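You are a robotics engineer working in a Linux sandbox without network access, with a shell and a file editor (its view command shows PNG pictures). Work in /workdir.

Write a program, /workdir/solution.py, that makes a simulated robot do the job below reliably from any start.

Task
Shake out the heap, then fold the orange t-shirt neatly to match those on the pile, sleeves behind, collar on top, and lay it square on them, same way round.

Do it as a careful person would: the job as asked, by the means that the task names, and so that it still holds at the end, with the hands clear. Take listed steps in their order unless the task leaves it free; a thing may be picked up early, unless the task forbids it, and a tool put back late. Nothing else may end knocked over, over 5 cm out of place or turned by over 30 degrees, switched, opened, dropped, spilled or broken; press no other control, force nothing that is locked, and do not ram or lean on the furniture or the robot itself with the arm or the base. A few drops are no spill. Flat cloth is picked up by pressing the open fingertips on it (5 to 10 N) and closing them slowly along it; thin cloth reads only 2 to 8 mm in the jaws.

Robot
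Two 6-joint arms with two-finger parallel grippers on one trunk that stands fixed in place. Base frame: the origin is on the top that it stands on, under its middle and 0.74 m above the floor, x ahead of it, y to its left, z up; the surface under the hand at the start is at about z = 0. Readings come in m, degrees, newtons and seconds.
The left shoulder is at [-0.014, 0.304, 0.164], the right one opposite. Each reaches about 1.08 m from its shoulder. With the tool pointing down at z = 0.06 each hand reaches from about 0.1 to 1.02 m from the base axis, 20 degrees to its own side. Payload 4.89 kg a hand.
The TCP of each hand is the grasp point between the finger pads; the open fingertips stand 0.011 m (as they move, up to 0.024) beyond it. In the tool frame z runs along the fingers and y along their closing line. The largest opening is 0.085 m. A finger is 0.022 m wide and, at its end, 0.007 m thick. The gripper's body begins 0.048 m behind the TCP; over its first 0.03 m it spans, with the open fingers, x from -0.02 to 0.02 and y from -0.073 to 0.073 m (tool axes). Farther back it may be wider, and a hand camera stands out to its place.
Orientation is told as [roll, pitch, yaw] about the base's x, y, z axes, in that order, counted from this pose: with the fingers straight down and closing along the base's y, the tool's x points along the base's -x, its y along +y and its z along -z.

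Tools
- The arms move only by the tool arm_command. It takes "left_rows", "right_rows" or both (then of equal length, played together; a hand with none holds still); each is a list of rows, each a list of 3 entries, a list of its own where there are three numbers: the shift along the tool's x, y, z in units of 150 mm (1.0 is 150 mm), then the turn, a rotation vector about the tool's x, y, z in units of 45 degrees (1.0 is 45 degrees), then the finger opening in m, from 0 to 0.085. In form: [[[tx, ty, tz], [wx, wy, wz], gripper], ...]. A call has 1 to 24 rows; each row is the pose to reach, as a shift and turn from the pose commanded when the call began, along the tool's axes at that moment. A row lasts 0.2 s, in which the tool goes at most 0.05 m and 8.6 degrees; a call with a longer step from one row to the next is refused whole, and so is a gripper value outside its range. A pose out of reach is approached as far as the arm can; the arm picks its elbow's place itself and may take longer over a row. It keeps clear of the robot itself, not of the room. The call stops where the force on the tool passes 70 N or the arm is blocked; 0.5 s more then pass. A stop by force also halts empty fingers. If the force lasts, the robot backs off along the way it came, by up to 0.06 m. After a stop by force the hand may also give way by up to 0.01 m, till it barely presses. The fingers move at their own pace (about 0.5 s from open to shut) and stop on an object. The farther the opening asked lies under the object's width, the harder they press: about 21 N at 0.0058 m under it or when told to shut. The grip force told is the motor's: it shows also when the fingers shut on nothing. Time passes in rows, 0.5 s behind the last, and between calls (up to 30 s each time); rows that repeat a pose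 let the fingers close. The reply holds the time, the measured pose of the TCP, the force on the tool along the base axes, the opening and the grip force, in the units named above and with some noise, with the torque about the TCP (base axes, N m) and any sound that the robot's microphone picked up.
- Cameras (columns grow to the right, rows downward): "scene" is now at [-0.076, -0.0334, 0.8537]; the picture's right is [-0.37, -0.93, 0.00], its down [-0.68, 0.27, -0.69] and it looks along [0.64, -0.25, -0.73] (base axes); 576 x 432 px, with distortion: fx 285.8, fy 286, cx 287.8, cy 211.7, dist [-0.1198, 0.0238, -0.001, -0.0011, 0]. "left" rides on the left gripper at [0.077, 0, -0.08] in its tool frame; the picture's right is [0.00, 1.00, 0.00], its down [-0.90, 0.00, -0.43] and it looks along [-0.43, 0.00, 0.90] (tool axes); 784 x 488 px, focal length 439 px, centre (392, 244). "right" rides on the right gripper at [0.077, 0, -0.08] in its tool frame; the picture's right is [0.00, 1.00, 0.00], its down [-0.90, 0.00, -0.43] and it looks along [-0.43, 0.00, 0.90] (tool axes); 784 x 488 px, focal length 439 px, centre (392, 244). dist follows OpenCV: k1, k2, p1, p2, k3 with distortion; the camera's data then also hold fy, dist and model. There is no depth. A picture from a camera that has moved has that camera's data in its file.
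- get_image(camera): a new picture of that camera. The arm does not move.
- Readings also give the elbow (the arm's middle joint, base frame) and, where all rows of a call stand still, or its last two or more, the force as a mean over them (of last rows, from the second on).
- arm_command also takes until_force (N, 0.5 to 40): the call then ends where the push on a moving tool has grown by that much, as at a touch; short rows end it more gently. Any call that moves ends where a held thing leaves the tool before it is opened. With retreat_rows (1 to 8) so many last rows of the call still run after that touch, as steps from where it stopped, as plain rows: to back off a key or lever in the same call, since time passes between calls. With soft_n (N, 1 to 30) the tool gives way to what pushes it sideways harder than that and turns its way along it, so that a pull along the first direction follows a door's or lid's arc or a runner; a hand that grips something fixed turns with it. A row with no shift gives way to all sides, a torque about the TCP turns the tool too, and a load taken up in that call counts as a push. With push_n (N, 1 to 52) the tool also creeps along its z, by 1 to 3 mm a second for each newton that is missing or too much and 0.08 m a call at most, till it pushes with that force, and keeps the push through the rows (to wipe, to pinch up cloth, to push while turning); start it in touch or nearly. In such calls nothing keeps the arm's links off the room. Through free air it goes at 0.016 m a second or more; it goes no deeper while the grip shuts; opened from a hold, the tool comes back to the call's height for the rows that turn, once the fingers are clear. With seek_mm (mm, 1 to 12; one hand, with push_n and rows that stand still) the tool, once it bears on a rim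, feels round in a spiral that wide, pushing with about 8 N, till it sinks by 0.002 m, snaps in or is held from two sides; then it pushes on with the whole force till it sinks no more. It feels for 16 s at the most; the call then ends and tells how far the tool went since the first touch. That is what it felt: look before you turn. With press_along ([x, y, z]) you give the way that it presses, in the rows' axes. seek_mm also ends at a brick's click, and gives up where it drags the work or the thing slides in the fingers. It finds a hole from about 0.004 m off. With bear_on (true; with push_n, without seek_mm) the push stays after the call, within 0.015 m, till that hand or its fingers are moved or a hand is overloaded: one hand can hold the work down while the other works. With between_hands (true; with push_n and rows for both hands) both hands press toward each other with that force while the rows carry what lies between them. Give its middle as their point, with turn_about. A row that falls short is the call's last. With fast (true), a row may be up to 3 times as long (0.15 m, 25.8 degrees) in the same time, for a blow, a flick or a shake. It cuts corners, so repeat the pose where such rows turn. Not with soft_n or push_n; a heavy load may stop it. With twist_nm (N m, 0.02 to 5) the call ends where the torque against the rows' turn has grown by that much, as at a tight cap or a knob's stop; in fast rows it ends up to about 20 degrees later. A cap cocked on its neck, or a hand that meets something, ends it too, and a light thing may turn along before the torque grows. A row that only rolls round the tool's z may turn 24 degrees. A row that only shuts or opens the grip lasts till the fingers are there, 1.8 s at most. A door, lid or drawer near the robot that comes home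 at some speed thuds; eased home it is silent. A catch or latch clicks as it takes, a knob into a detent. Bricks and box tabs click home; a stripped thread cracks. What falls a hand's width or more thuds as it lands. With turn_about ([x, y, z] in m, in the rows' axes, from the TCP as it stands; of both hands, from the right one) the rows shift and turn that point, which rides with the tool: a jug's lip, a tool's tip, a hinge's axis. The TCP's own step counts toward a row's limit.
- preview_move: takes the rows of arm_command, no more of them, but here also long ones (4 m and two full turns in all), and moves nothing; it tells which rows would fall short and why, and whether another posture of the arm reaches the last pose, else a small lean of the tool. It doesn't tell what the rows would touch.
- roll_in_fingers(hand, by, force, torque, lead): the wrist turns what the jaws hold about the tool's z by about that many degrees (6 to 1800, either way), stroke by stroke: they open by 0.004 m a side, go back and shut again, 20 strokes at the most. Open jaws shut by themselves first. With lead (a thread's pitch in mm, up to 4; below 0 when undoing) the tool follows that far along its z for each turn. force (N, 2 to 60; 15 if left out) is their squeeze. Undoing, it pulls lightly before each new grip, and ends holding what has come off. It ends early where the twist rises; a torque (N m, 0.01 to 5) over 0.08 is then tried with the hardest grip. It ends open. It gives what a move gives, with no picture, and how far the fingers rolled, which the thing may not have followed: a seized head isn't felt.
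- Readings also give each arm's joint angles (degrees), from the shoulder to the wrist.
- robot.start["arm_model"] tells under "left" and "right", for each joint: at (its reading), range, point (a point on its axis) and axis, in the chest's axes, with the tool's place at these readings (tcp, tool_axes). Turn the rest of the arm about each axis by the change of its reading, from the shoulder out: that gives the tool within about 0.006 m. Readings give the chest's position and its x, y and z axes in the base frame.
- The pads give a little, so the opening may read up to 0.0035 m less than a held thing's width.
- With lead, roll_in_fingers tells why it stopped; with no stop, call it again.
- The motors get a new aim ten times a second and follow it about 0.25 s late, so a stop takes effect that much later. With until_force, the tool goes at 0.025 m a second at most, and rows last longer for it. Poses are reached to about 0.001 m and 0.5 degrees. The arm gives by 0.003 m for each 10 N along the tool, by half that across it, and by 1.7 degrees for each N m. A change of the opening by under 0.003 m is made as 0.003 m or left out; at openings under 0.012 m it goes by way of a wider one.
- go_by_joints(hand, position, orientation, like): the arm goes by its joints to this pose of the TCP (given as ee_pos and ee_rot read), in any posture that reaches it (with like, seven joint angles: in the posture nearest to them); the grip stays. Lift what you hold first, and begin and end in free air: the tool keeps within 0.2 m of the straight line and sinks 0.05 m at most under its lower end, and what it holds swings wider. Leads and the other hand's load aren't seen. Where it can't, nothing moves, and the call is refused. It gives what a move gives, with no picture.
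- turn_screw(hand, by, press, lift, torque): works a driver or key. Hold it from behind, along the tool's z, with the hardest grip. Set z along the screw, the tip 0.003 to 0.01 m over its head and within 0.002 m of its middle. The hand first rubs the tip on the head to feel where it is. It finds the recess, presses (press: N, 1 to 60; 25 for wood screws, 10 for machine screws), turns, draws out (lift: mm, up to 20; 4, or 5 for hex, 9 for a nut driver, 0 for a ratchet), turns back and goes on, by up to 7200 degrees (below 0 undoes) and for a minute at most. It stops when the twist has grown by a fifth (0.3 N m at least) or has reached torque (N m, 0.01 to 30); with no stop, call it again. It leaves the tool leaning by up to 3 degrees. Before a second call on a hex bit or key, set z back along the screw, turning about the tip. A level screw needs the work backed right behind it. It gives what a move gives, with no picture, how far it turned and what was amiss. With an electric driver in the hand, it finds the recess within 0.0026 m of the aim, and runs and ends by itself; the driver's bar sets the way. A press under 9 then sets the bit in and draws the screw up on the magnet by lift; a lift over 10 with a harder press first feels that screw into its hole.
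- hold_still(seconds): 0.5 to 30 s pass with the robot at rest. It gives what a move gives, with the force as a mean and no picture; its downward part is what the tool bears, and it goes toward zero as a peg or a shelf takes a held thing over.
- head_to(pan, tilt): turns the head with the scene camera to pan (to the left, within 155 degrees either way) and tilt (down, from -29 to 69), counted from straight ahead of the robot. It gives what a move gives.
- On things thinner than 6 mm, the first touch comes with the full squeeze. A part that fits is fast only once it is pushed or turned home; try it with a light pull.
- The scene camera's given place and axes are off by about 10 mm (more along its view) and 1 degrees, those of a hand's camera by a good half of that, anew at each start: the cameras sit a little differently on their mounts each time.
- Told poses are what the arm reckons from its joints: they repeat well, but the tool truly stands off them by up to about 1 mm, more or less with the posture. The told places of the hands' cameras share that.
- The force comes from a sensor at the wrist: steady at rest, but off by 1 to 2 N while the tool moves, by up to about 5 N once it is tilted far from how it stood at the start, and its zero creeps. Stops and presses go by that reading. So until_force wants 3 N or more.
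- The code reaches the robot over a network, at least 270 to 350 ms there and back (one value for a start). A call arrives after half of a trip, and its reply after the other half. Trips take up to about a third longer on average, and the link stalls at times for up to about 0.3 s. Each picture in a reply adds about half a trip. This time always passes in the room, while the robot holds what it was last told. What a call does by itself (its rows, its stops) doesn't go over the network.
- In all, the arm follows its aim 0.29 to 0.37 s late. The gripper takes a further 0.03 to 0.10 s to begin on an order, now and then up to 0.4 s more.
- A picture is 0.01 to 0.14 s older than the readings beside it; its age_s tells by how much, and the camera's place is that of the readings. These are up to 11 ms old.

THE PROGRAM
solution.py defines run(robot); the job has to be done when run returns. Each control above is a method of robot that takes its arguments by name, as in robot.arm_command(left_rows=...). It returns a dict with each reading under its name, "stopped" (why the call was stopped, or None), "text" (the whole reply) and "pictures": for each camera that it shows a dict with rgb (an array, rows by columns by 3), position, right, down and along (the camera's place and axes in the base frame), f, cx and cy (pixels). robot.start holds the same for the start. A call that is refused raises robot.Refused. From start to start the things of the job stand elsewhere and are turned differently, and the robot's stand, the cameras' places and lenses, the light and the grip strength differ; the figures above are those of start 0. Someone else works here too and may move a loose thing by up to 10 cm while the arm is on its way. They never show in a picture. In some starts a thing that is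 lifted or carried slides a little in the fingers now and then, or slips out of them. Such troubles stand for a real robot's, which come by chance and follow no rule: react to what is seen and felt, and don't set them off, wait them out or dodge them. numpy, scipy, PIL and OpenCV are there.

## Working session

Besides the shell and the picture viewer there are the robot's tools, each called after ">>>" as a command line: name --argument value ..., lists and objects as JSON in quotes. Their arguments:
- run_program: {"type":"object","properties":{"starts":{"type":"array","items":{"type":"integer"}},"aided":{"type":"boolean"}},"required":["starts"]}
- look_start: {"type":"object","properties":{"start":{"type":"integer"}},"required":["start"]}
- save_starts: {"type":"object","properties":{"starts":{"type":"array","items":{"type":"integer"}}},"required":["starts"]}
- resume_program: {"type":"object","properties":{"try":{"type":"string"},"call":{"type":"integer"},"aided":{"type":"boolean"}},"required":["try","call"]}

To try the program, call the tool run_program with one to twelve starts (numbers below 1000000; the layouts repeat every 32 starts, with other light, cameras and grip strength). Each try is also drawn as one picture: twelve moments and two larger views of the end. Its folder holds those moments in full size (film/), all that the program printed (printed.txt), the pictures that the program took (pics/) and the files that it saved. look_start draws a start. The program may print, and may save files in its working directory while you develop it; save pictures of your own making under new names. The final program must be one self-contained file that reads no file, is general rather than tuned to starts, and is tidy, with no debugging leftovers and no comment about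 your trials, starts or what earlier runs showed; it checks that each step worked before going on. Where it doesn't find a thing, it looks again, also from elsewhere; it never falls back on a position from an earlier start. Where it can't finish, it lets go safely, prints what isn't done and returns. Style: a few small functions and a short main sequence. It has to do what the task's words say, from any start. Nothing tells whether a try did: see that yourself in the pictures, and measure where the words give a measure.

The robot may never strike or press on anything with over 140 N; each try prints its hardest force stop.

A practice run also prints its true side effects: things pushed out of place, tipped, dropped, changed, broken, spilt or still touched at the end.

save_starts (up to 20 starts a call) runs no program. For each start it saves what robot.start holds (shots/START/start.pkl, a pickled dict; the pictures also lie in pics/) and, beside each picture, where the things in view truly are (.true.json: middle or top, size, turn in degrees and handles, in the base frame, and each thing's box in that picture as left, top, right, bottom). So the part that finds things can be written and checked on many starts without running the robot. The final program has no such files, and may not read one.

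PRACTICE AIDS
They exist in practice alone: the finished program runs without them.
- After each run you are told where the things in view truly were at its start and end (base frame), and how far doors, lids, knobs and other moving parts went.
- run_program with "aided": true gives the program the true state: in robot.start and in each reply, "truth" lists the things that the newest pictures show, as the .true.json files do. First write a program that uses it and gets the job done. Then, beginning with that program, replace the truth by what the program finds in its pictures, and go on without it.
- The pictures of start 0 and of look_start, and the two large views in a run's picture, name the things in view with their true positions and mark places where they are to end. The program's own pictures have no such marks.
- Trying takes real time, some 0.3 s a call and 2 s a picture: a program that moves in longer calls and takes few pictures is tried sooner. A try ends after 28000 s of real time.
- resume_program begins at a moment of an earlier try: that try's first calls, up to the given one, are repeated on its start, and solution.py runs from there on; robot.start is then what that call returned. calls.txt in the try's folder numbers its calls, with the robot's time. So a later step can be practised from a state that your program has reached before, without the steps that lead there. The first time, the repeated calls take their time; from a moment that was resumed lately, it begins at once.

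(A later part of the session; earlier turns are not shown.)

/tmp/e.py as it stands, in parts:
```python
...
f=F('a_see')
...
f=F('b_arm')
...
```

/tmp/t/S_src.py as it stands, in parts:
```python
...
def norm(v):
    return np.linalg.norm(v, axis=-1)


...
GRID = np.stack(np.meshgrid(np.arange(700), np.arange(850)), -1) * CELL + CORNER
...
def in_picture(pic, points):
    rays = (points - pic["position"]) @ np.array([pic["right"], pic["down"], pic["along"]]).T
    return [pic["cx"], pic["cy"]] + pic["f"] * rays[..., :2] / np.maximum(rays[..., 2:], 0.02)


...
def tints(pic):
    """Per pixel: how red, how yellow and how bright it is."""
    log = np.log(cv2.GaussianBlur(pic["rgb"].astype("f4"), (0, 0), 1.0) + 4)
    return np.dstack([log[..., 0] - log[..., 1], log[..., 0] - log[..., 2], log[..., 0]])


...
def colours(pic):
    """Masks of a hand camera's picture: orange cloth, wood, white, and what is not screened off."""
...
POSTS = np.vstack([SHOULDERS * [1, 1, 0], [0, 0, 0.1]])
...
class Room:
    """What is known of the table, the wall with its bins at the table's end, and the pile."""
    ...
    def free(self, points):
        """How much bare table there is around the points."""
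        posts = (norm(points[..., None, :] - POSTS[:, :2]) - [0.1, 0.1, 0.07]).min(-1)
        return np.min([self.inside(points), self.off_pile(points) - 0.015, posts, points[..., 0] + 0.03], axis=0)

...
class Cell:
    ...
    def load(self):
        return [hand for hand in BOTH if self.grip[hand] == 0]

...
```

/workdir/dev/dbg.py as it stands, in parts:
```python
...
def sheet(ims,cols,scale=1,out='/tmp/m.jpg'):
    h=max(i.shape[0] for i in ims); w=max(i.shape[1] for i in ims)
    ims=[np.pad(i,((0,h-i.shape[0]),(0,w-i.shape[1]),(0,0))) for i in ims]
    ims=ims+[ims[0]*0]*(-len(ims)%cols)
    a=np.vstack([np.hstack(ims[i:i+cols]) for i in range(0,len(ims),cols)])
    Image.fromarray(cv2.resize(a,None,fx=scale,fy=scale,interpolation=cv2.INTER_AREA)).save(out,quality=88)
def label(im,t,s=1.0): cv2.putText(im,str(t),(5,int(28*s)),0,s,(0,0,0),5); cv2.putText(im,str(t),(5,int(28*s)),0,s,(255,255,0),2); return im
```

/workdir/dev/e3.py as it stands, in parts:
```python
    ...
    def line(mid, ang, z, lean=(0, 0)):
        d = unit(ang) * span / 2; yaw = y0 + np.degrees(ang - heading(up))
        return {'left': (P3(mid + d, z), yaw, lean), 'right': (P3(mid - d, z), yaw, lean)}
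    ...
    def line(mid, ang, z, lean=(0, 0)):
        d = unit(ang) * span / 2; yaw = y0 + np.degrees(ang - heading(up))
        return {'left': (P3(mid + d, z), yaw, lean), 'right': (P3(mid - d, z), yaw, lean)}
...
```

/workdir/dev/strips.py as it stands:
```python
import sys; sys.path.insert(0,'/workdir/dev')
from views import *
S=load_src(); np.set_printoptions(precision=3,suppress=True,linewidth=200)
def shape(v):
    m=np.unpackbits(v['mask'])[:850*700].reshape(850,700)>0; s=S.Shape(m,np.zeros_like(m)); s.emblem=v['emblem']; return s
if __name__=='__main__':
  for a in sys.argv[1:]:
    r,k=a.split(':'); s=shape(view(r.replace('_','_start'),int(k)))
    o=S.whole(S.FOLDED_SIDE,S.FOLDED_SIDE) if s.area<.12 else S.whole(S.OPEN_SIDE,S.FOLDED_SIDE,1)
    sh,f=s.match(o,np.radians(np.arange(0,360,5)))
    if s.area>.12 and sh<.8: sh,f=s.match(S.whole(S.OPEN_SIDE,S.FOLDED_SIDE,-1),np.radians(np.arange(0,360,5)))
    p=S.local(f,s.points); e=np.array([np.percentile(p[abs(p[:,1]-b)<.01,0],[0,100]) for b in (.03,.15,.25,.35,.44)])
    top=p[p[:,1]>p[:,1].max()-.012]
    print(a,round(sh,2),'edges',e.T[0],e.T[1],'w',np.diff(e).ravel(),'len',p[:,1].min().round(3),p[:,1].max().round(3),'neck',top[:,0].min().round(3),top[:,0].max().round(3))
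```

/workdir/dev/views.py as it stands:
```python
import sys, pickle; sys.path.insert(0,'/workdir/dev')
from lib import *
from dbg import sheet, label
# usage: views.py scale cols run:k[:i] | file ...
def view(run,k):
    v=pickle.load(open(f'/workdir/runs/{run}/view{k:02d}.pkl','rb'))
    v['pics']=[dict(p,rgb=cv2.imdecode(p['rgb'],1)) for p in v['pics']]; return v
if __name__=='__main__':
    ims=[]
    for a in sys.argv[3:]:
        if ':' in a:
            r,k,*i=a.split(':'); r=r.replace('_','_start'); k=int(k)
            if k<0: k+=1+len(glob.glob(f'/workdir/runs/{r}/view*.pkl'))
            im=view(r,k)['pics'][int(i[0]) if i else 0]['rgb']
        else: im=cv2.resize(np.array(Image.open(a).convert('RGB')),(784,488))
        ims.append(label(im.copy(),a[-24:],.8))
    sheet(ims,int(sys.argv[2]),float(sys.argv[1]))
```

View /tmp/m.jpg

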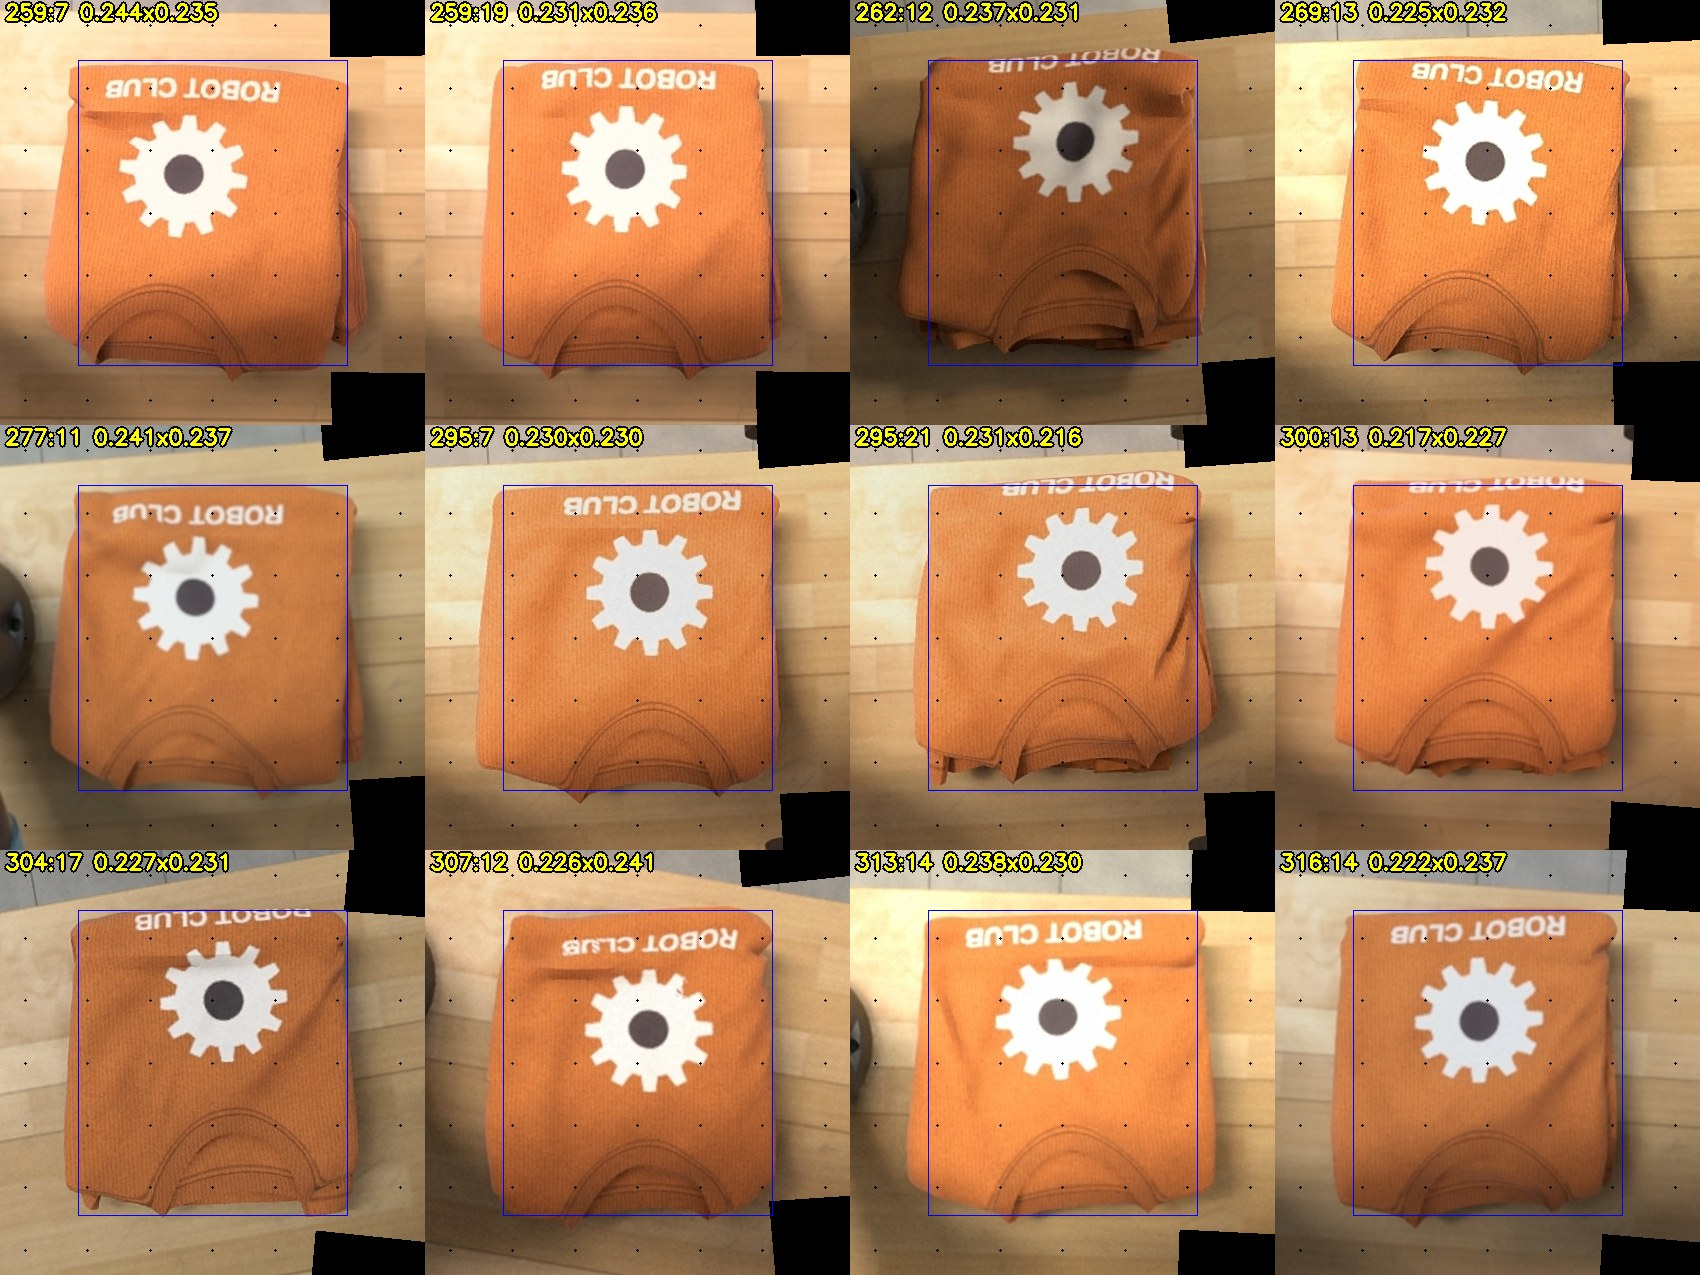

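```bash
cd /workdir; cat dev/stripcheck.py; python3 dev/stripcheck.py 013; python3 dev/finals.py 012; cat dev/finals.py dev/lib.py | head -80
```

```text
import sys,re; sys.path.insert(0,'/workdir/dev')
from strips import *
for b in sys.argv[1:]:
  for f in sorted(glob.glob(f'runs/{b}_*/log.txt')):
    run=f.split('/')[1]; last=''
    for l in open(f):
        if '>> ' in l: last=l.split('>> ')[1].strip(); first=True
        m=re.search(r'picture (\d+) look',l)
        if m and last=='fold_across' and first:
            first=False
            v=view(run,int(m[1])); s=shape(v); share,fr=s.match(S.whole(S.FOLDED_SIDE,S.FOLDED_SIDE)); p=S.local(fr,s.points)
            w=[np.percentile(p[abs(p[:,1]-b)<.01,0],[0,100]) for b in (.03,.13,.24,.35,.44)]
            print(run,m[1],round(share,2),'area',round(s.area,3),'amax',abs(p[:,0]).max().round(3),'b',p[:,1].min().round(3),p[:,1].max().round(3),*[x.round(3) for x in w])
013_start259 4 1.0 area 0.103 amax 0.11 b 0.002 0.497 [-0.106  0.108] [-0.106  0.109] [-0.108  0.109] [-0.106  0.107] [-0.106  0.105]
013_start259 16 1.0 area 0.101 amax 0.109 b 0.004 0.494 [-0.104  0.101] [-0.106  0.108] [-0.106  0.107] [-0.107  0.107] [-0.108  0.107]
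013_start262 9 0.98 area 0.099 amax 0.113 b 0.004 0.495 [-0.099  0.102] [-0.104  0.104] [-0.109  0.106] [-0.111  0.106] [-0.108  0.107]
013_start269 10 1.0 area 0.1 amax 0.112 b 0.003 0.492 [-0.098  0.104] [-0.105  0.103] [-0.109  0.108] [-0.108  0.108] [-0.105  0.112]
013_start277 8 0.92 area 0.101 amax 0.116 b 0.004 0.487 [-0.102  0.1  ] [-0.105  0.108] [-0.107  0.111] [-0.113  0.108] [-0.115  0.105]
013_start295 4 0.94 area 0.103 amax 0.115 b 0.003 0.494 [-0.102  0.106] [-0.109  0.105] [-0.113  0.108] [-0.115  0.108] [-0.111  0.107]
013_start295 18 0.98 area 0.102 amax 0.114 b 0.004 0.496 [-0.101  0.106] [-0.109  0.104] [-0.113  0.107] [-0.113  0.105] [-0.105  0.109]
013_start300 10 1.0 area 0.101 amax 0.11 b 0.004 0.498 [-0.099  0.105] [-0.104  0.103] [-0.107  0.105] [-0.107  0.106] [-0.108  0.11 ]
013_start304 14 1.0 area 0.103 amax 0.116 b 0.004 0.496 [-0.104  0.104] [-0.111  0.106] [-0.111  0.108] [-0.113  0.106] [-0.115  0.107]
013_start307 9 0.95 area 0.1 amax 0.111 b -0.005 0.482 [-0.106  0.098] [-0.105  0.11 ] [-0.105  0.111] [-0.106  0.108] [-0.104  0.104]
013_start313 11 0.97 area 0.102 amax 0.114 b 0.0 0.493 [-0.103  0.101] [-0.108  0.108] [-0.108  0.11 ] [-0.108  0.111] [-0.108  0.11 ]
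013_start316 11 1.0 area 0.101 amax 0.11 b 0.004 0.497 [-0.103  0.105] [-0.107  0.105] [-0.11   0.106] [-0.106  0.104] [-0.103  0.106]
012_start193 7 pile [0.205 0.225] med [0.105 0.109 0.109 0.137] out [0.002 0.007 0.007 0.003] emb [-0.006  0.085] turn 3.0 fill 0.96
012_start193 22 pile [0.206 0.224] med [0.111 0.111 0.108 0.124] out [0.002 0.007 0.006 0.011] emb [-0.012  0.066] turn 2.0 fill 0.98
012_start205 20 pile [0.204 0.224] med [0.109 0.097 0.107 0.125] out [0.005 0.004 0.008 0.004] emb [-0.013  0.066] turn -2.0 fill 0.98
012_start208 19 pile [0.205 0.225] med [0.099 0.108 0.107 0.13 ] out [0.002 0.003 0.005 0.003] emb [-0.006  0.047] turn 0.0 fill 0.98
012_start212 17 pile [0.203 0.224] med [0.108 0.104 0.11  0.12 ] out [0.005 0.003 0.008 0.009] emb [0.007 0.047] turn -4.0 fill 0.95
012_start226 7 pile [0.203 0.225] med [0.118 0.112 0.115 0.123] out [0.005 0.011 0.011 0.005] emb [0.005 0.042] turn 0.0 fill 0.96
012_start236 16 pile [0.203 0.222] med [0.101 0.11  0.106 0.13 ] out [0.008 0.008 0.003 0.011] emb [-0.004  0.07 ] turn 0.0 fill 0.96
012_start241 13 pile [0.203 0.224] med [0.097 0.107 0.105 0.122] out [0.002 0.007 0.005 0.012] emb [0.    0.067] turn 1.0 fill 0.97
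012_start243 14 pile [0.204 0.221] med [0.104 0.104 0.105 0.125] out [0.014 0.006 0.003 0.01 ] emb [-0.012  0.066] turn -1.0 fill 0.95
012_start251 13 pile [0.206 0.225] med [0.115 0.099 0.109 0.125] out [0.008 0.004 0.005 0.009] emb [-0.012  0.051] turn -3.0 fill 0.97
012_193:7:.056 012_193:22:.056 012_205:20:.056 012_208:19:.056 012_212:17:.056 012_226:7:.056 012_236:16:.056 012_241:13:.056 012_243:14:.056 012_251:13:.056
"""usage: finals.py batch... -> metrics of each look at the pile after laying"""
import sys,re; sys.path.insert(0,'/workdir/dev')
from strips import *
out=[]
for b in sys.argv[1:]:
  for f in sorted(glob.glob(f'runs/{b}_*/log.txt')):
    run=f.split('/')[1]; last=''; 
    for l in open(f):
        if '>> ' in l: last=l.split('>> ')[1].strip(); rel=False
        if ' release ' in l: rel=True
        m=re.search(r'picture (\d+) down',l)
        if m and (last=='check_stack' or last=='lay_on_pile' and rel):
            v=view(run,int(m[1])); s=shape(v); p=S.local(v['pile'],s.points); res=[]
            for ax,sg in ((0,-1),(0,1),(1,-1),(1,1)):
                prof=[ (sg*p[abs(p[:,1-ax]-t)<.004,ax]).max() for t in np.arange(-.08,.081,.01)]
                res.append((np.median(prof),(sg*p[:,ax]).max()))
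            res=np.array(res); fr,sz=s.rectangle(v['pile'][2])
            t=v['truth']; t=t['things'] if isinstance(t,dict) else t or []
            print(run,m[1],'pile',v['size'],'med',res[:,0],'out',res[:,1]-res[:,0],'emb',None if s.emblem is None else S.local(v['pile'],s.emblem),'turn',np.degrees(fr[2]-v['pile'][2]).round(),'fill',round(s.area/sz.prod(),2))
            out.append(run.replace('start','')+':'+m[1]+':.056')
print(*out)
import sys, json, glob, os, numpy as np, types
from PIL import Image
sys.path[:0]=['/workdir','/workdir/dev']
def load_src(parts=('a_see','b_arm','c_cell','d_task','y_var')):
    m=types.ModuleType('S'); src=''.join(open(f'/workdir/dev/v/{p}.py').read() for p in parts)
    open('/tmp/t/S_src.py','w').write(src)
    exec(compile(src,'/tmp/t/S_src.py','exec'),m.__dict__); return m
def pic(path):
    d=json.load(open(path[:-4]+'.json')); d={k:np.array(v) if isinstance(v,list) else v for k,v in d.items()}
    d['rgb']=np.array(Image.open(path).convert('RGB')); return d
def handpics(run):
    fs=sorted(f for f in glob.glob(run+'/pics/*.png') if 'scene' not in f)
    return [('left' if 'left' in os.path.basename(f) else 'right',pic(f),f) for f in fs]
import cv2
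def rgb_top(S, pics, height):
    GRID=S.GRID; best = np.zeros(GRID.shape[:2]); out = np.zeros((*best.shape, 3), 'u1')
    for pic in pics:
        rays = np.dstack([GRID, np.full(best.shape, height)]) - pic['position']; d = np.maximum(rays @ pic['along'], 1e-3)
        u, v = ((pic[c] + pic['f'] * (rays @ pic[x]) / d).astype('f4') for c, x in (('cx', 'right'), ('cy', 'down')))
        w = cv2.remap(S.colours(pic)[3].astype('f4'), u, v, 1) / (1 + S.norm(rays[..., :2]))
        out[w > best] = cv2.remap(pic['rgb'], u, v, 1)[w > best]; best = np.maximum(best, w)
    return out
def px(S,p): return np.round((np.asarray(p)-S.CORNER)/S.CELL).astype('i4')
```

```bash
cd /workdir; cat dev/crop.py dev/stripzoom.py dev/seq.py dev/dbg.py
```

```text
import sys; sys.path.insert(0,'/workdir/dev')
from strips import *
from dbg import sheet,label
# usage: crop.py scale cols run:k[:height] ...   rectified crops, 5 cm ticks
def crop(run,k,h=None,wide=.17,half=.17,res=.0008):
    if k<0: k+=1+len(glob.glob(f'/workdir/runs/{run}/view*.pkl'))
    v=view(run,k); s=shape(v); on=v['pile'] is not None and S.norm(s.centre-v['pile'][:2])<.08
    f,sz=s.rectangle(v['pile'][2] if on else S.heading(s.emblem-s.centre) if s.emblem is not None else .7)
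    if on: f=v['pile']
    elif sz[0]>sz[1]*1.3: f[2]+=np.pi/2
    if s.area>.085: half=wide=.3
    g=np.stack(np.meshgrid(np.arange(-wide,wide,res*wide/.17),np.arange(half,-half,-res*wide/.17)),-1); P=S.place(f,g.reshape(-1,2)).reshape(g.shape)
    best=np.zeros(g.shape[:2]); out=np.zeros((*best.shape,3),'u1')
    for pic in v['pics']:
        rays=np.dstack([P,np.full(best.shape,h or v['height'])])-pic['position']; d=rays@pic['along']
        u,w=((pic[c]+pic['f']*(rays@pic[x])/d).astype('f4') for c,x in (('cx','right'),('cy','down')))
        q=cv2.remap(S.colours(dict(pic,blind=[]))[3].astype('f4'),u,w,1)/(1+S.norm(rays[...,:2])); out[q>best]=cv2.remap(pic['rgb'],u,w,1)[q>best]; best=np.maximum(best,q)
    to=lambda p: np.round((np.array(p)*[1,-1]+[wide,half])/(res*wide/.17)).astype('i4')
    for x in np.arange(-.3,.31,.05):
        for y in np.arange(-.3,.31,.05): cv2.circle(out,to([x,y]),1,(0,0,0),-1)
    if s.area<.085: cv2.rectangle(out,to([-.1075,-.122]),to([.1075,.122]),(0,0,255),1)
    return label(out,f"{run.split('start')[1]}:{k} {sz[0]:.3f}x{sz[1]:.3f}",.7)
if __name__=='__main__':
    ims=[]
    for a in sys.argv[3:]:
        r,k,*h=a.split(':')
        try: ims.append(crop(r.replace('_','_start'),int(k),*map(float,h)))
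        except Exception as e: print(a,repr(e))
    sheet(ims,int(sys.argv[2]),float(sys.argv[1]))
import sys; sys.path.insert(0,'/workdir/dev')
from strips import *
from dbg import sheet,label
def zoom(run,k,res=.0008):
    v=view(run,k); s=shape(v)
    outs=[S.whole(S.FOLDED_SIDE,S.FOLDED_SIDE)] if s.area<.115 else [S.whole(S.OPEN_SIDE,S.FOLDED_SIDE,d) for d in (-1,1)]
    sh,f=max((s.match(o) for o in outs),key=lambda m:m[0]); wide=.14 if s.area<.115 else .29
    g=np.stack(np.meshgrid(np.arange(-wide,wide,res),np.arange(.52,-.03,-res)),-1); P=S.place(f,g.reshape(-1,2)).reshape(g.shape)
    best=np.zeros(g.shape[:2]); out=np.zeros((*best.shape,3),'u1')
    for pic in v['pics']:
        rays=np.dstack([P,np.full(best.shape,.006)])-pic['position']; d=rays@pic['along']
        u,w=((pic[c]+pic['f']*(rays@pic[x])/d).astype('f4') for c,x in (('cx','right'),('cy','down')))
        q=cv2.remap(S.colours(dict(pic,blind=[]))[3].astype('f4'),u,w,1)/(1+S.norm(rays[...,:2])); out[q>best]=cv2.remap(pic['rgb'],u,w,cv2.INTER_CUBIC)[q>best]; best=np.maximum(best,q)
    to=lambda p: np.round((np.array(p)*[1,-1]+[wide,.52])/res).astype('i4')
    for x in np.arange(-.3,.31,.05):
        for y in np.arange(0,.51,.05): cv2.circle(out,to([x,y]),1,(0,0,0),-1)
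    return label(out,f"{run.split('start')[1]}:{k} {sh:.2f}",.7)
if __name__=='__main__':
    sheet([zoom(a.split(':')[0].replace('_','_start'),int(a.split(':')[1])) for a in sys.argv[3:]],int(sys.argv[2]),float(sys.argv[1]))
"""usage: seq.py scale cols batch start... [FROM=k] -> each look with the move that followed"""
import sys,re; sys.path.insert(0,'/workdir/dev')
from states import *
ims=[]
for s in sys.argv[4:]:
    s,*rng=s.split(':'); run=f'{sys.argv[3]}_start{s}'; items=[]; prev=''
    for l in open(f'runs/{run}/log.txt'):
        m=re.search(r'picture (\d+) (look|down)',l)
        if m: items.append([int(m[1]),prev])
        elif '>> ' in l and 'let_go' not in l:
            mv=l.split('>> ')[1].strip().replace('spread_by_','')
            if mv not in ('fold_side','fold_across','lay_on_pile','check_stack') or True: last=mv
        elif ' release ' in l: prev=last
    lo,hi=(int(rng[0]),int(rng[1])) if rng else (int(os.environ.get('FROM',4)),99)
    for k,mv in items:
        if lo<=k<=hi: ims.append(top(run,k,lambda s,out,to,v: (side_marks(s,out,to,v),mv)[1]))
sheet(ims,int(sys.argv[2]),float(sys.argv[1]))
import numpy as np, cv2, json
from PIL import Image
from geo import loadpic
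def show(im): return np.ascontiguousarray(np.swapaxes(im,0,1)[::-1,::-1])
def sheet(ims,cols,scale=1,out='/tmp/m.jpg'):
    h=max(i.shape[0] for i in ims); w=max(i.shape[1] for i in ims)
    ims=[np.pad(i,((0,h-i.shape[0]),(0,w-i.shape[1]),(0,0))) for i in ims]
    ims=ims+[ims[0]*0]*(-len(ims)%cols)
    a=np.vstack([np.hstack(ims[i:i+cols]) for i in range(0,len(ims),cols)])
    Image.fromarray(cv2.resize(a,None,fx=scale,fy=scale,interpolation=cv2.INTER_AREA)).save(out,quality=88)
def label(im,t,s=1.0): cv2.putText(im,str(t),(5,int(28*s)),0,s,(0,0,0),5); cv2.putText(im,str(t),(5,int(28*s)),0,s,(255,255,0),2); return im
```

```bash
cd /workdir; cat dev/strips.py; cat > dev/maskview.py <<'E'
import sys; sys.path.insert(0,'/workdir/dev')
from strips import *
from dbg import sheet,label
ims=[]
for a in sys.argv[3:]:
    r,k,*j=a.split(':'); v=view(r.replace('_','_start'),int(k))
    for pic in v['pics'] if not j else [v['pics'][int(j[0])]]:
        cl,wo,wh,fr=S.colours(pic); im=pic['rgb'].copy()
        for m,c in ((cl,(0,255,0)),(wh,(0,0,255))):
            cs,_=cv2.findContours(m.astype('u1'),cv2.RETR_LIST,cv2.CHAIN_APPROX_NONE); cv2.drawContours(im,cs,-1,c,1)
        ims.append(label(im,a+str(pic['cast'].round(2)),.8))
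sheet(ims,int(sys.argv[2]),float(sys.argv[1]))
E
python3 dev/maskview.py 1 2 013_295:7 013_295:21 013_295:2 013_277:11 013_262:12
```

```text
import sys; sys.path.insert(0,'/workdir/dev')
from views import *
S=load_src(); np.set_printoptions(precision=3,suppress=True,linewidth=200)
def shape(v):
    m=np.unpackbits(v['mask'])[:850*700].reshape(850,700)>0; s=S.Shape(m,np.zeros_like(m)); s.emblem=v['emblem']; return s
if __name__=='__main__':
  for a in sys.argv[1:]:
    r,k=a.split(':'); s=shape(view(r.replace('_','_start'),int(k)))
    o=S.whole(S.FOLDED_SIDE,S.FOLDED_SIDE) if s.area<.12 else S.whole(S.OPEN_SIDE,S.FOLDED_SIDE,1)
    sh,f=s.match(o,np.radians(np.arange(0,360,5)))
    if s.area>.12 and sh<.8: sh,f=s.match(S.whole(S.OPEN_SIDE,S.FOLDED_SIDE,-1),np.radians(np.arange(0,360,5)))
    p=S.local(f,s.points); e=np.array([np.percentile(p[abs(p[:,1]-b)<.01,0],[0,100]) for b in (.03,.15,.25,.35,.44)])
    top=p[p[:,1]>p[:,1].max()-.012]
    print(a,round(sh,2),'edges',e.T[0],e.T[1],'w',np.diff(e).ravel(),'len',p[:,1].min().round(3),p[:,1].max().round(3),'neck',top[:,0].min().round(3),top[:,0].max().round(3))
```

View /tmp/m.jpg

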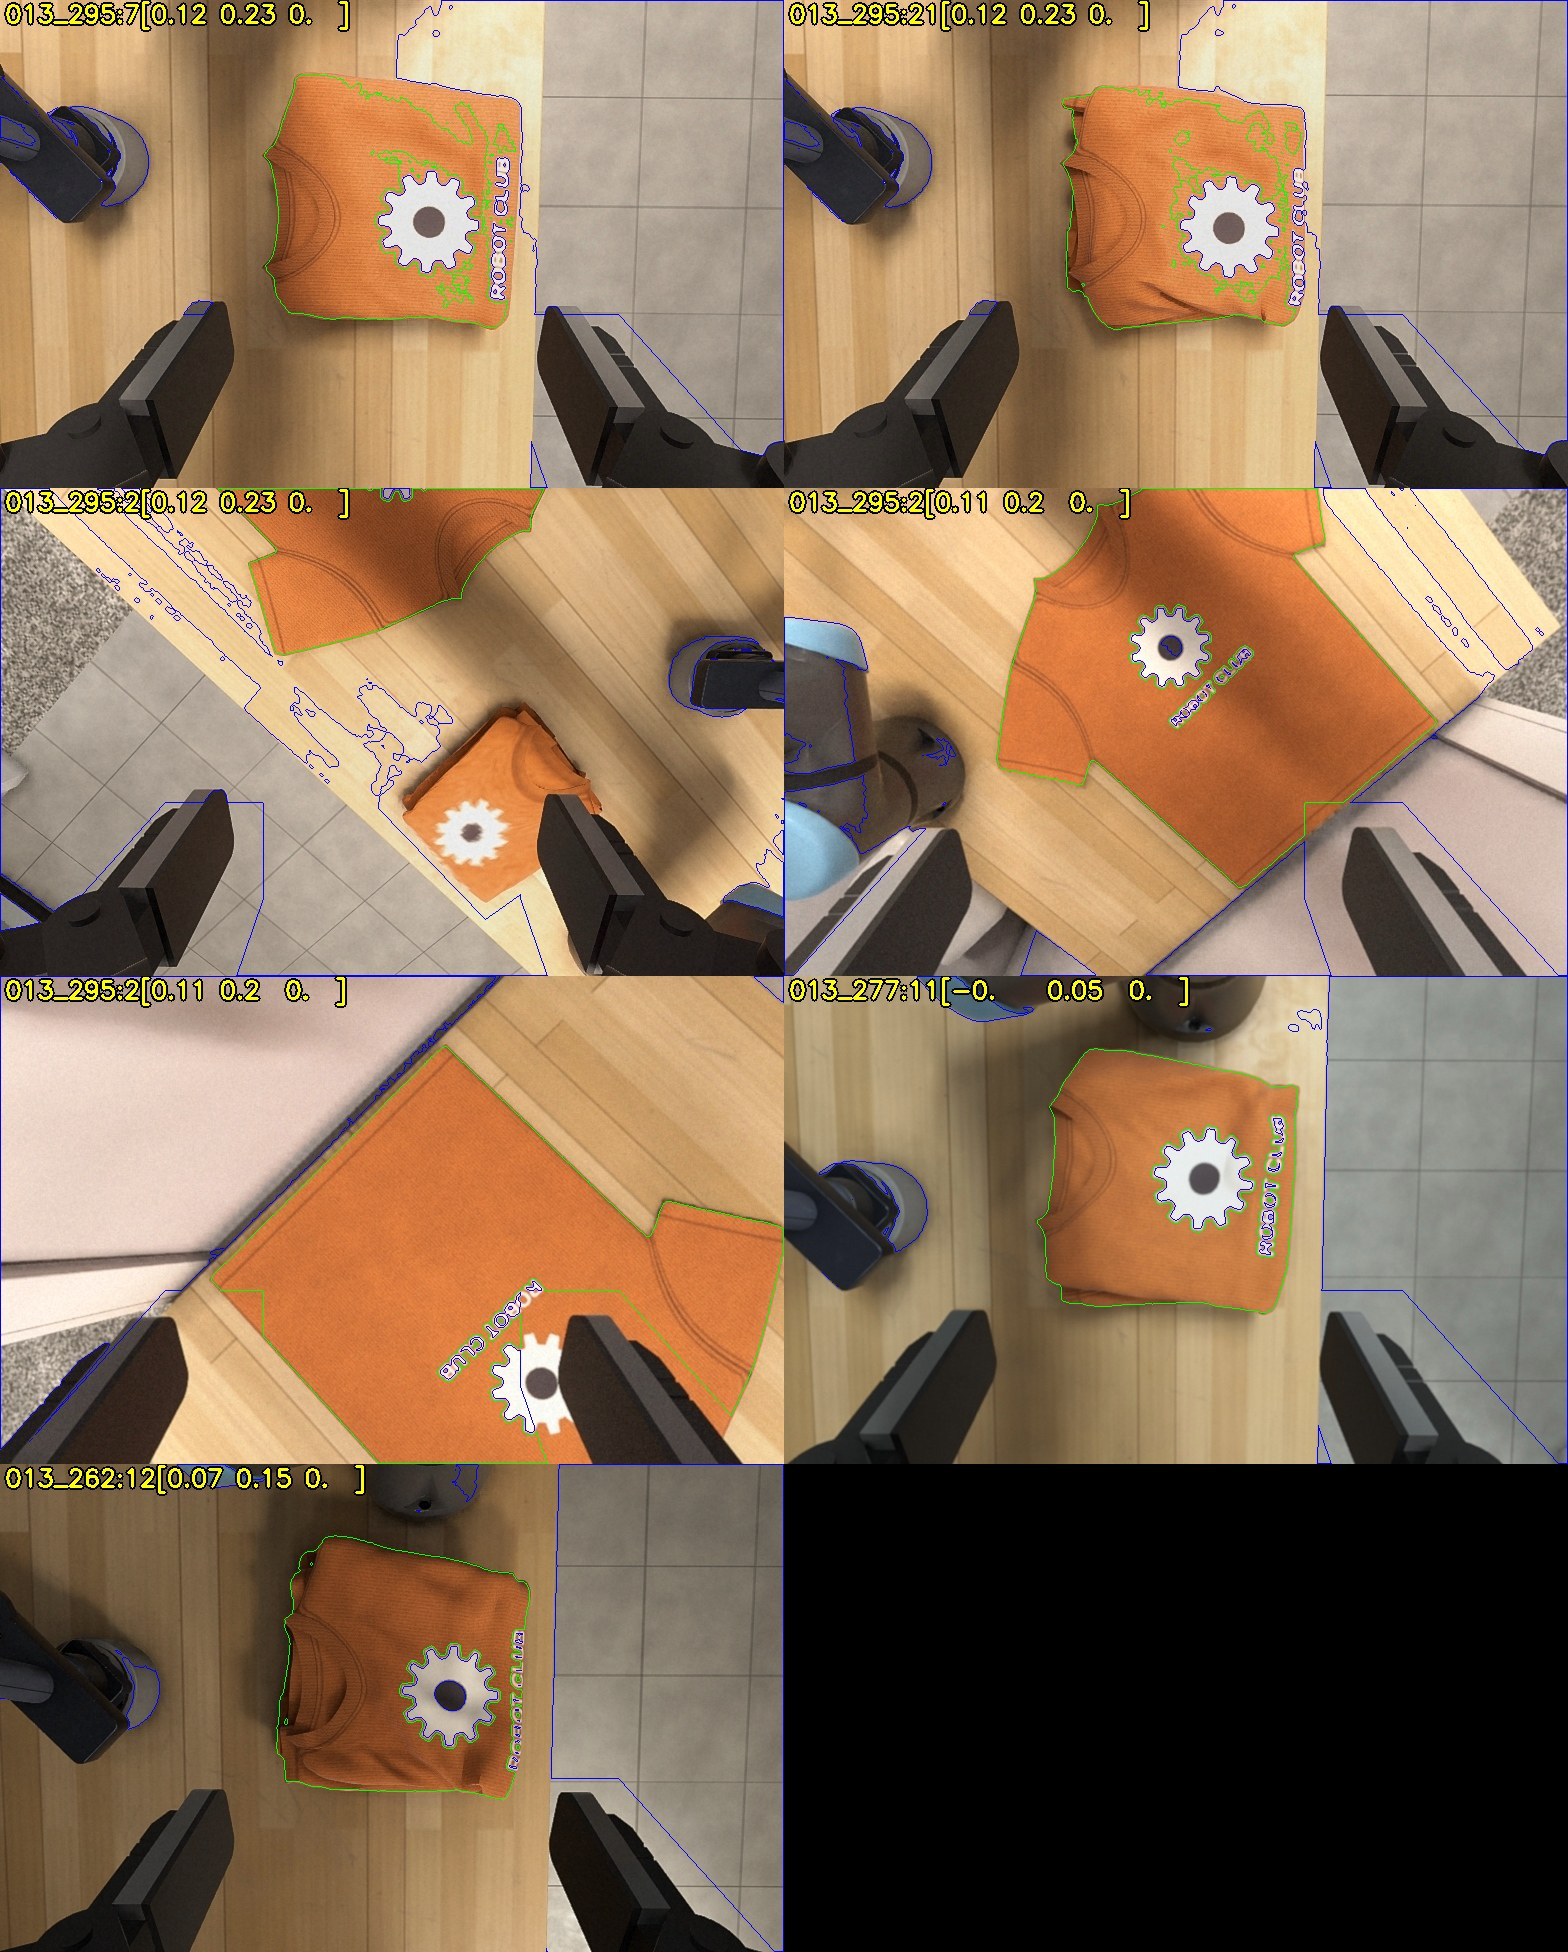

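```bash
cd /workdir; cat > /tmp/t/c1.py <<'E'
import sys; sys.path.insert(0,'/workdir/dev')
from strips import *
v=view('013_start295',7); pic=v['pics'][0]; t=S.tints(pic)-pic['cast']
for (x,y) in [(490,110),(450,110),(400,95),(350,95),(330,200),(470,290),(510,250),(470,60),(420,30),(350,40),(530,200),(200,250)]:
    print((x,y),pic['rgb'][y-2:y+3,x-2:x+3].mean((0,1)).round(),t[y-2:y+3,x-2:x+3].mean((0,1)))
E
python3 /tmp/t/c1.py; ls runs | wc -l; ls shots | wc -l; cat dev/views.py | head -30
```

```text
(490, 110) [232. 156.  94.] [0.269 0.658 5.467]
(450, 110) [232. 151.  90.] [0.293 0.694 5.465]
(400, 95) [235. 154.  92.] [0.295 0.696 5.474]
(350, 95) [234. 148.  86.] [0.33  0.759 5.47 ]
(330, 200) [183. 103.  53.] [0.436 0.942 5.246]
(470, 290) [224. 142.  83.] [0.326 0.748 5.425]
(510, 250) [223. 146.  90.] [0.281 0.642 5.423]
(470, 60) [238. 228. 189.] [-0.079  0.001  5.489]
(420, 30) [238. 212. 167.] [-0.011  0.122  5.489]
(350, 40) [201. 156. 106.] [0.121 0.391 5.322]
(530, 200) [230. 206. 161.] [-0.014  0.122  5.454]
(200, 250) [195. 160. 118.] [0.067 0.263 5.289]
102
36
import sys, pickle; sys.path.insert(0,'/workdir/dev')
from lib import *
from dbg import sheet, label
# usage: views.py scale cols run:k[:i] | file ...
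def view(run,k):
    v=pickle.load(open(f'/workdir/runs/{run}/view{k:02d}.pkl','rb'))
    v['pics']=[dict(p,rgb=cv2.imdecode(p['rgb'],1)) for p in v['pics']]; return v
if __name__=='__main__':
    ims=[]
    for a in sys.argv[3:]:
        if ':' in a:
            r,k,*i=a.split(':'); r=r.replace('_','_start'); k=int(k)
            if k<0: k+=1+len(glob.glob(f'/workdir/runs/{r}/view*.pkl'))
            im=view(r,k)['pics'][int(i[0]) if i else 0]['rgb']
        else: im=cv2.resize(np.array(Image.open(a).convert('RGB')),(784,488))
        ims.append(label(im.copy(),a[-24:],.8))
    sheet(ims,int(sys.argv[2]),float(sys.argv[1]))
```

```bash
cd /workdir; cat > dev/colstats.py <<'E'
"""Gathers cast-corrected tints of cloth and wood pixels from the saved views."""
import sys,re; sys.path.insert(0,'/workdir/dev')
from strips import *
from scipy import ndimage
rng=np.random.default_rng(0); out={}
for d in sorted(glob.glob('runs/0*_start*')):
    run=d.split('/')[1]; fs=sorted(glob.glob(d+'/view*.pkl'))
    if int(run[:3])<7 or not fs: continue
    ks=[int(f[-6:-4]) for f in fs]; ks=sorted(set([ks[0],ks[min(1,len(ks)-1)],ks[len(ks)//2],ks[-1],ks[-2 if len(ks)>1 else -1]]))
    for k in ks:
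        try: v=view(run,k)
        except Exception as e: continue
        if v['mask'] is None: continue
        m=np.unpackbits(v['mask'])[:850*700].reshape(850,700)>0
        hull=np.zeros(m.shape,'u1'); pts=np.argwhere(m)[:,::-1].astype('i4')
        if m.sum()*4e-6<.06 and v['height']>.02 or v['height']==.012: cv2.fillConvexPoly(hull,cv2.convexHull(pts),1); m=hull>0
        inner=ndimage.binary_erosion(m,iterations=6); outer=~ndimage.binary_dilation(m,iterations=15)
        r=S.Room(); r.table=v['table']; r.pile=v['pile'] if v['pile'] is not None else np.array([*S.GRID[m].mean(0),0]); r.pile_size=v['size'] if v['size'] is not None else np.array([.3,.3])
        wood=outer&(r.free(S.GRID)>.05)&(S.norm(S.GRID[...,None,:]-S.POSTS[:,:2]).min(-1)>.25)
        for pic in v['pics'][:2]:
            if 'cast' not in pic: continue
            t=S.tints(pic)-pic['cast']; cl,wo,wh,fr=S.colours(pic); nearwhite=ndimage.binary_dilation(wh,iterations=6)|ndimage.binary_fill_holes(wh)
            for lab,mask,h in ((1,inner,v['height']+(.01 if v['height']>.02 else 0)),(0,wood,0)):
                P=S.GRID[mask]; P=P[rng.permutation(len(P))[:6000]]; uv=np.round(S.in_picture(pic,np.c_[P,np.full(len(P),h)])).astype(int)
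                uv=uv[(uv>=0).all(1)&(uv<[784,488]).all(1)]; ok=fr[uv[:,1],uv[:,0]]&(t[uv[:,1],uv[:,0],1]>.17)&(t[uv[:,1],uv[:,0],2]>3.5)
                if lab: ok&=~nearwhite[uv[:,1],uv[:,0]]
                uv=uv[ok]; key=(run,tuple(pic['cast'][:2].round(3)))
                out.setdefault(key,[]).append(np.c_[t[uv[:,1],uv[:,0]],np.full(len(uv),lab),np.full(len(uv),np.percentile(pic['rgb'][...,0],99.5))].astype('f4'))
pickle.dump({k:np.vstack(x) for k,x in out.items()},open('/tmp/t/col.pkl','wb')); print(len(out))
E
time python3 dev/colstats.py; python3 -c "import matplotlib; print(matplotlib.__version__)"
```

```text
144
real	1m30.747s
user	1m25.106s
sys	0m5.592s
Traceback (most recent call last):
  File "<string>", line 1, in <module>
    import matplotlib; print(matplotlib.__version__)
    ^^^^^^^^^^^^^^^^^
ModuleNotFoundError: No module named 'matplotlib'
```

```bash
cd /workdir; cat > /tmp/t/c2.py <<'E'
import sys; sys.path.insert(0,'/workdir/dev')
import pickle, numpy as np, cv2
from dbg import sheet,label
D=pickle.load(open('/tmp/t/col.pkl','rb')); A=np.vstack(list(D.values()))
def plot(fx,fy,rx,ry,title,sel=None):
    B=A if sel is None else A[sel(A)]
    im=np.zeros((500,600,3))
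    for lab,ch in ((1,0),(0,1)):
        a=B[B[:,3]==lab]; H=np.histogram2d(fy(a),fx(a),[250,300],[ry,rx])[0][::-1]; H=np.log1p(H)/np.log1p(H.max()); im[...,ch]=cv2.resize(H,(600,500),interpolation=0)**.6
    im=(255*im).astype('u1')
    for y in np.arange(np.ceil(ry[0]*10)/10,ry[1],.1): r=int(500*(1-(y-ry[0])/(ry[1]-ry[0]))); cv2.line(im,(0,r),(600,r),(70,70,120)); cv2.putText(im,f'{y:.1f}',(0,r),0,.4,(255,255,255))
    st=50 if rx[1]>10 else .2
    for x in np.arange(np.ceil(rx[0]/st)*st,rx[1],st): c=int(600*(x-rx[0])/(rx[1]-rx[0])); cv2.line(im,(c,0),(c,500),(70,70,120)); cv2.putText(im,f'{x:.1f}',(c,495),0,.4,(255,255,255))
    return label(im,title,.6)
R=lambda a:np.exp(a[:,2])
ims=[plot(R,lambda a:a[:,0],(30,265),(-.1,.9),'red vs R'),plot(R,lambda a:a[:,1],(30,265),(.1,1.7),'yellow vs R'),plot(R,lambda a:a[:,1]-a[:,0],(30,265),(0,1),'y-r vs R')]
for lo,hi in ((30,120),(200,250),(250,270)): ims.append(plot(lambda a:a[:,1]-a[:,0],lambda a:a[:,0],(0,1),(-.1,.9),f'red vs y-r, R {lo}-{hi}',lambda a:(R(a)>lo)&(R(a)<=hi)))
sheet(ims,3,1)
E
python3 /tmp/t/c2.py
```

```text
(no output)
```

View /tmp/m.jpg

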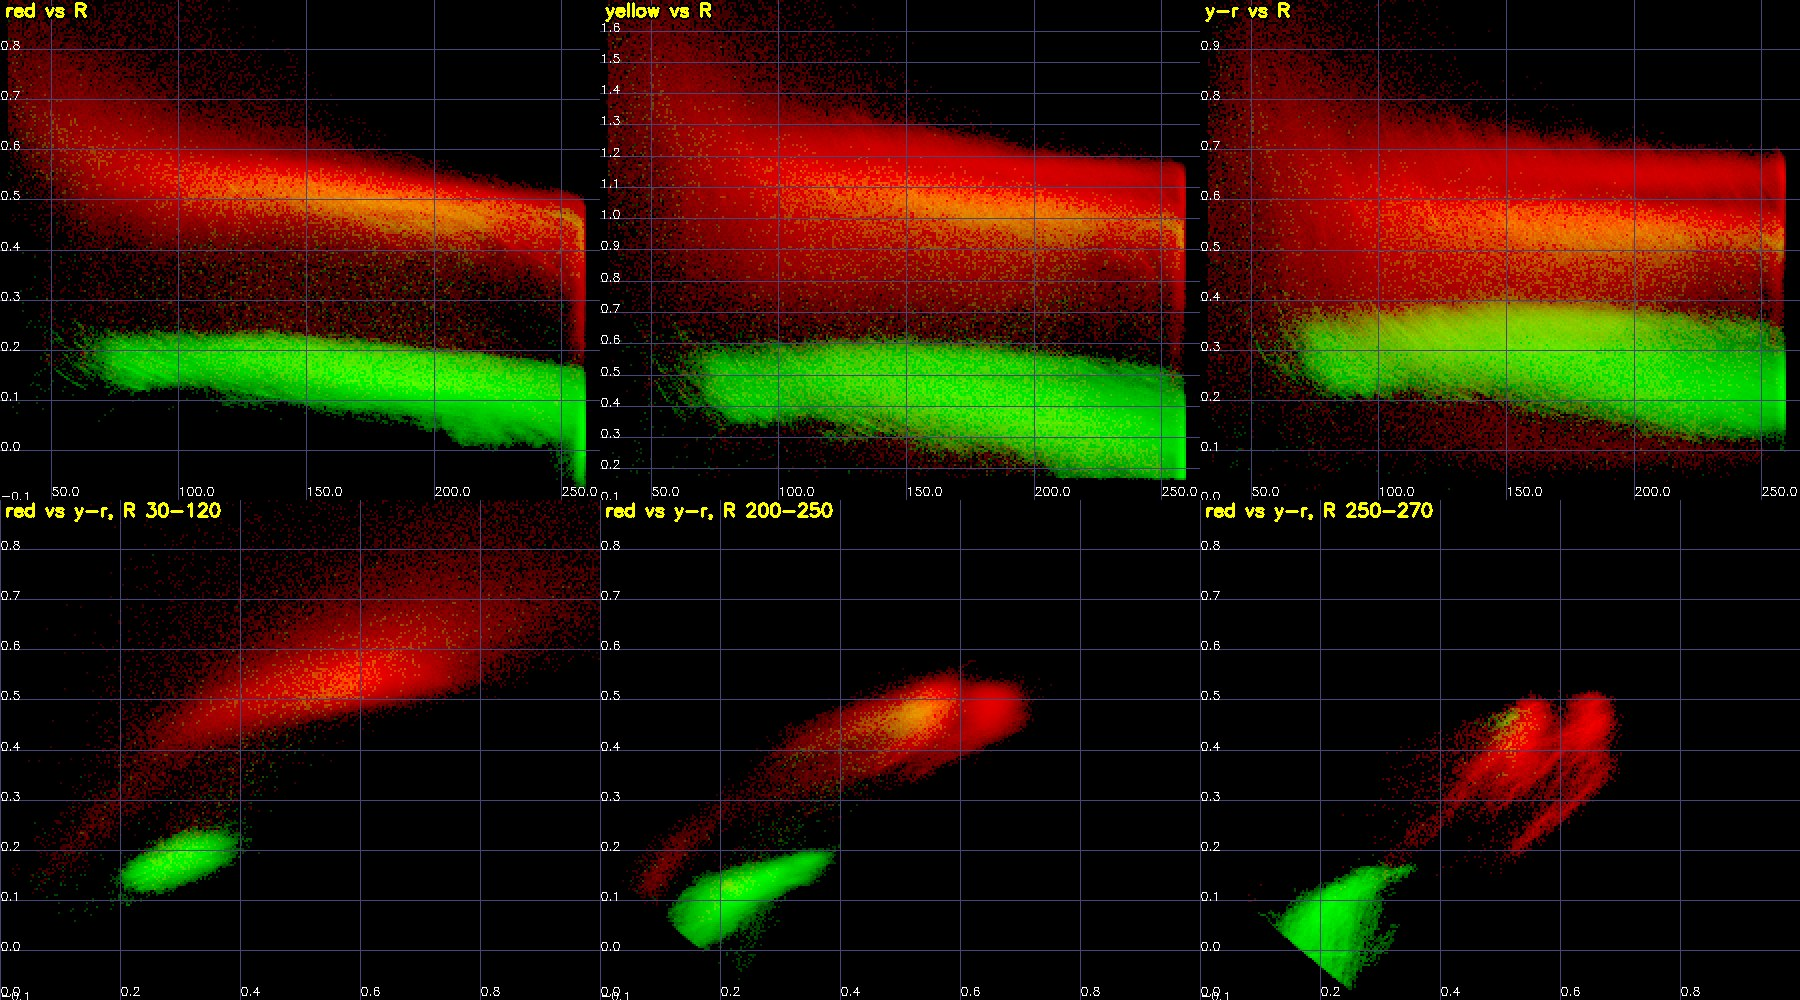

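```bash
cd /workdir; sed -i 's/|ndimage.binary_fill_holes(wh)//' dev/colstats.py; python3 dev/colstats.py; cat > /tmp/t/c3.py <<'E'
import pickle, numpy as np
D=pickle.load(open('/tmp/t/col.pkl','rb')); np.set_printoptions(precision=2,suppress=True,linewidth=200)
bins=[30,100,160,190,210,225,240,252,270]; W=[];C=[]
for k,a in D.items():
    s=a[:,0]+.3*(a[:,1]-a[:,0]); R=np.exp(a[:,2]); w=[];c=[]
    for lo,hi in zip(bins,bins[1:]):
        m=(R>lo)&(R<=hi); x=s[m&(a[:,3]==0)&(s<.4)]; y=s[m&(a[:,3]==1)&(a[:,1]>.45)]
        w.append(np.percentile(x,99) if len(x)>300 else np.nan); c.append(np.percentile(y,3) if len(y)>300 else np.nan)
    W.append(w);C.append(c)
W=np.array(W);C=np.array(C); keys=list(D)
print(bins); print('wood top',-np.sort(-np.nan_to_num(W),0)[:4]); print('cloth low',np.sort(np.nan_to_num(C,nan=9),0)[:5])
print([keys[i][0] for i in np.nan_to_num(C,nan=9).argmin(0)])
print('wood med',np.nanmedian(W,0),'cloth med',np.nanmedian(C,0))
print(np.sort([a[:,4].max() for a in D.values()])[:30])
E
python3 /tmp/t/c3.py
```

```text
144
[30, 100, 160, 190, 210, 225, 240, 252, 270]
wood top [[0.39 0.35 0.34 0.37 0.3  0.29 0.28 0.26]
 [0.37 0.34 0.33 0.31 0.3  0.29 0.27 0.25]
 [0.34 0.34 0.33 0.31 0.3  0.29 0.27 0.25]
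 [0.33 0.34 0.33 0.31 0.3  0.28 0.27 0.25]]
cloth low [[0.3  0.42 0.48 0.4  0.48 0.47 0.39 0.28]
 [0.37 0.46 0.48 0.48 0.48 0.49 0.41 0.37]
 [0.37 0.51 0.51 0.49 0.5  0.5  0.47 0.39]
 [0.41 0.51 0.51 0.5  0.51 0.5  0.48 0.43]
 [0.43 0.52 0.53 0.5  0.51 0.5  0.48 0.43]]
['010_start106', '012_start198', '007_start44', '010_start110', '007_start48', '010_start111', '012_start205', '013_start262']
wood med [0.32 0.31 0.29 0.26 0.24 0.23 0.22 0.2 ] cloth med [0.6  0.62 0.61 0.6  0.59 0.58 0.54 0.49]
[209. 209. 213. 215. 215. 218. 220. 221. 223. 223. 224. 224. 225. 227. 228. 230. 231. 232. 232. 233. 233. 234. 235. 235. 235. 236. 236. 236. 240. 241.]
```

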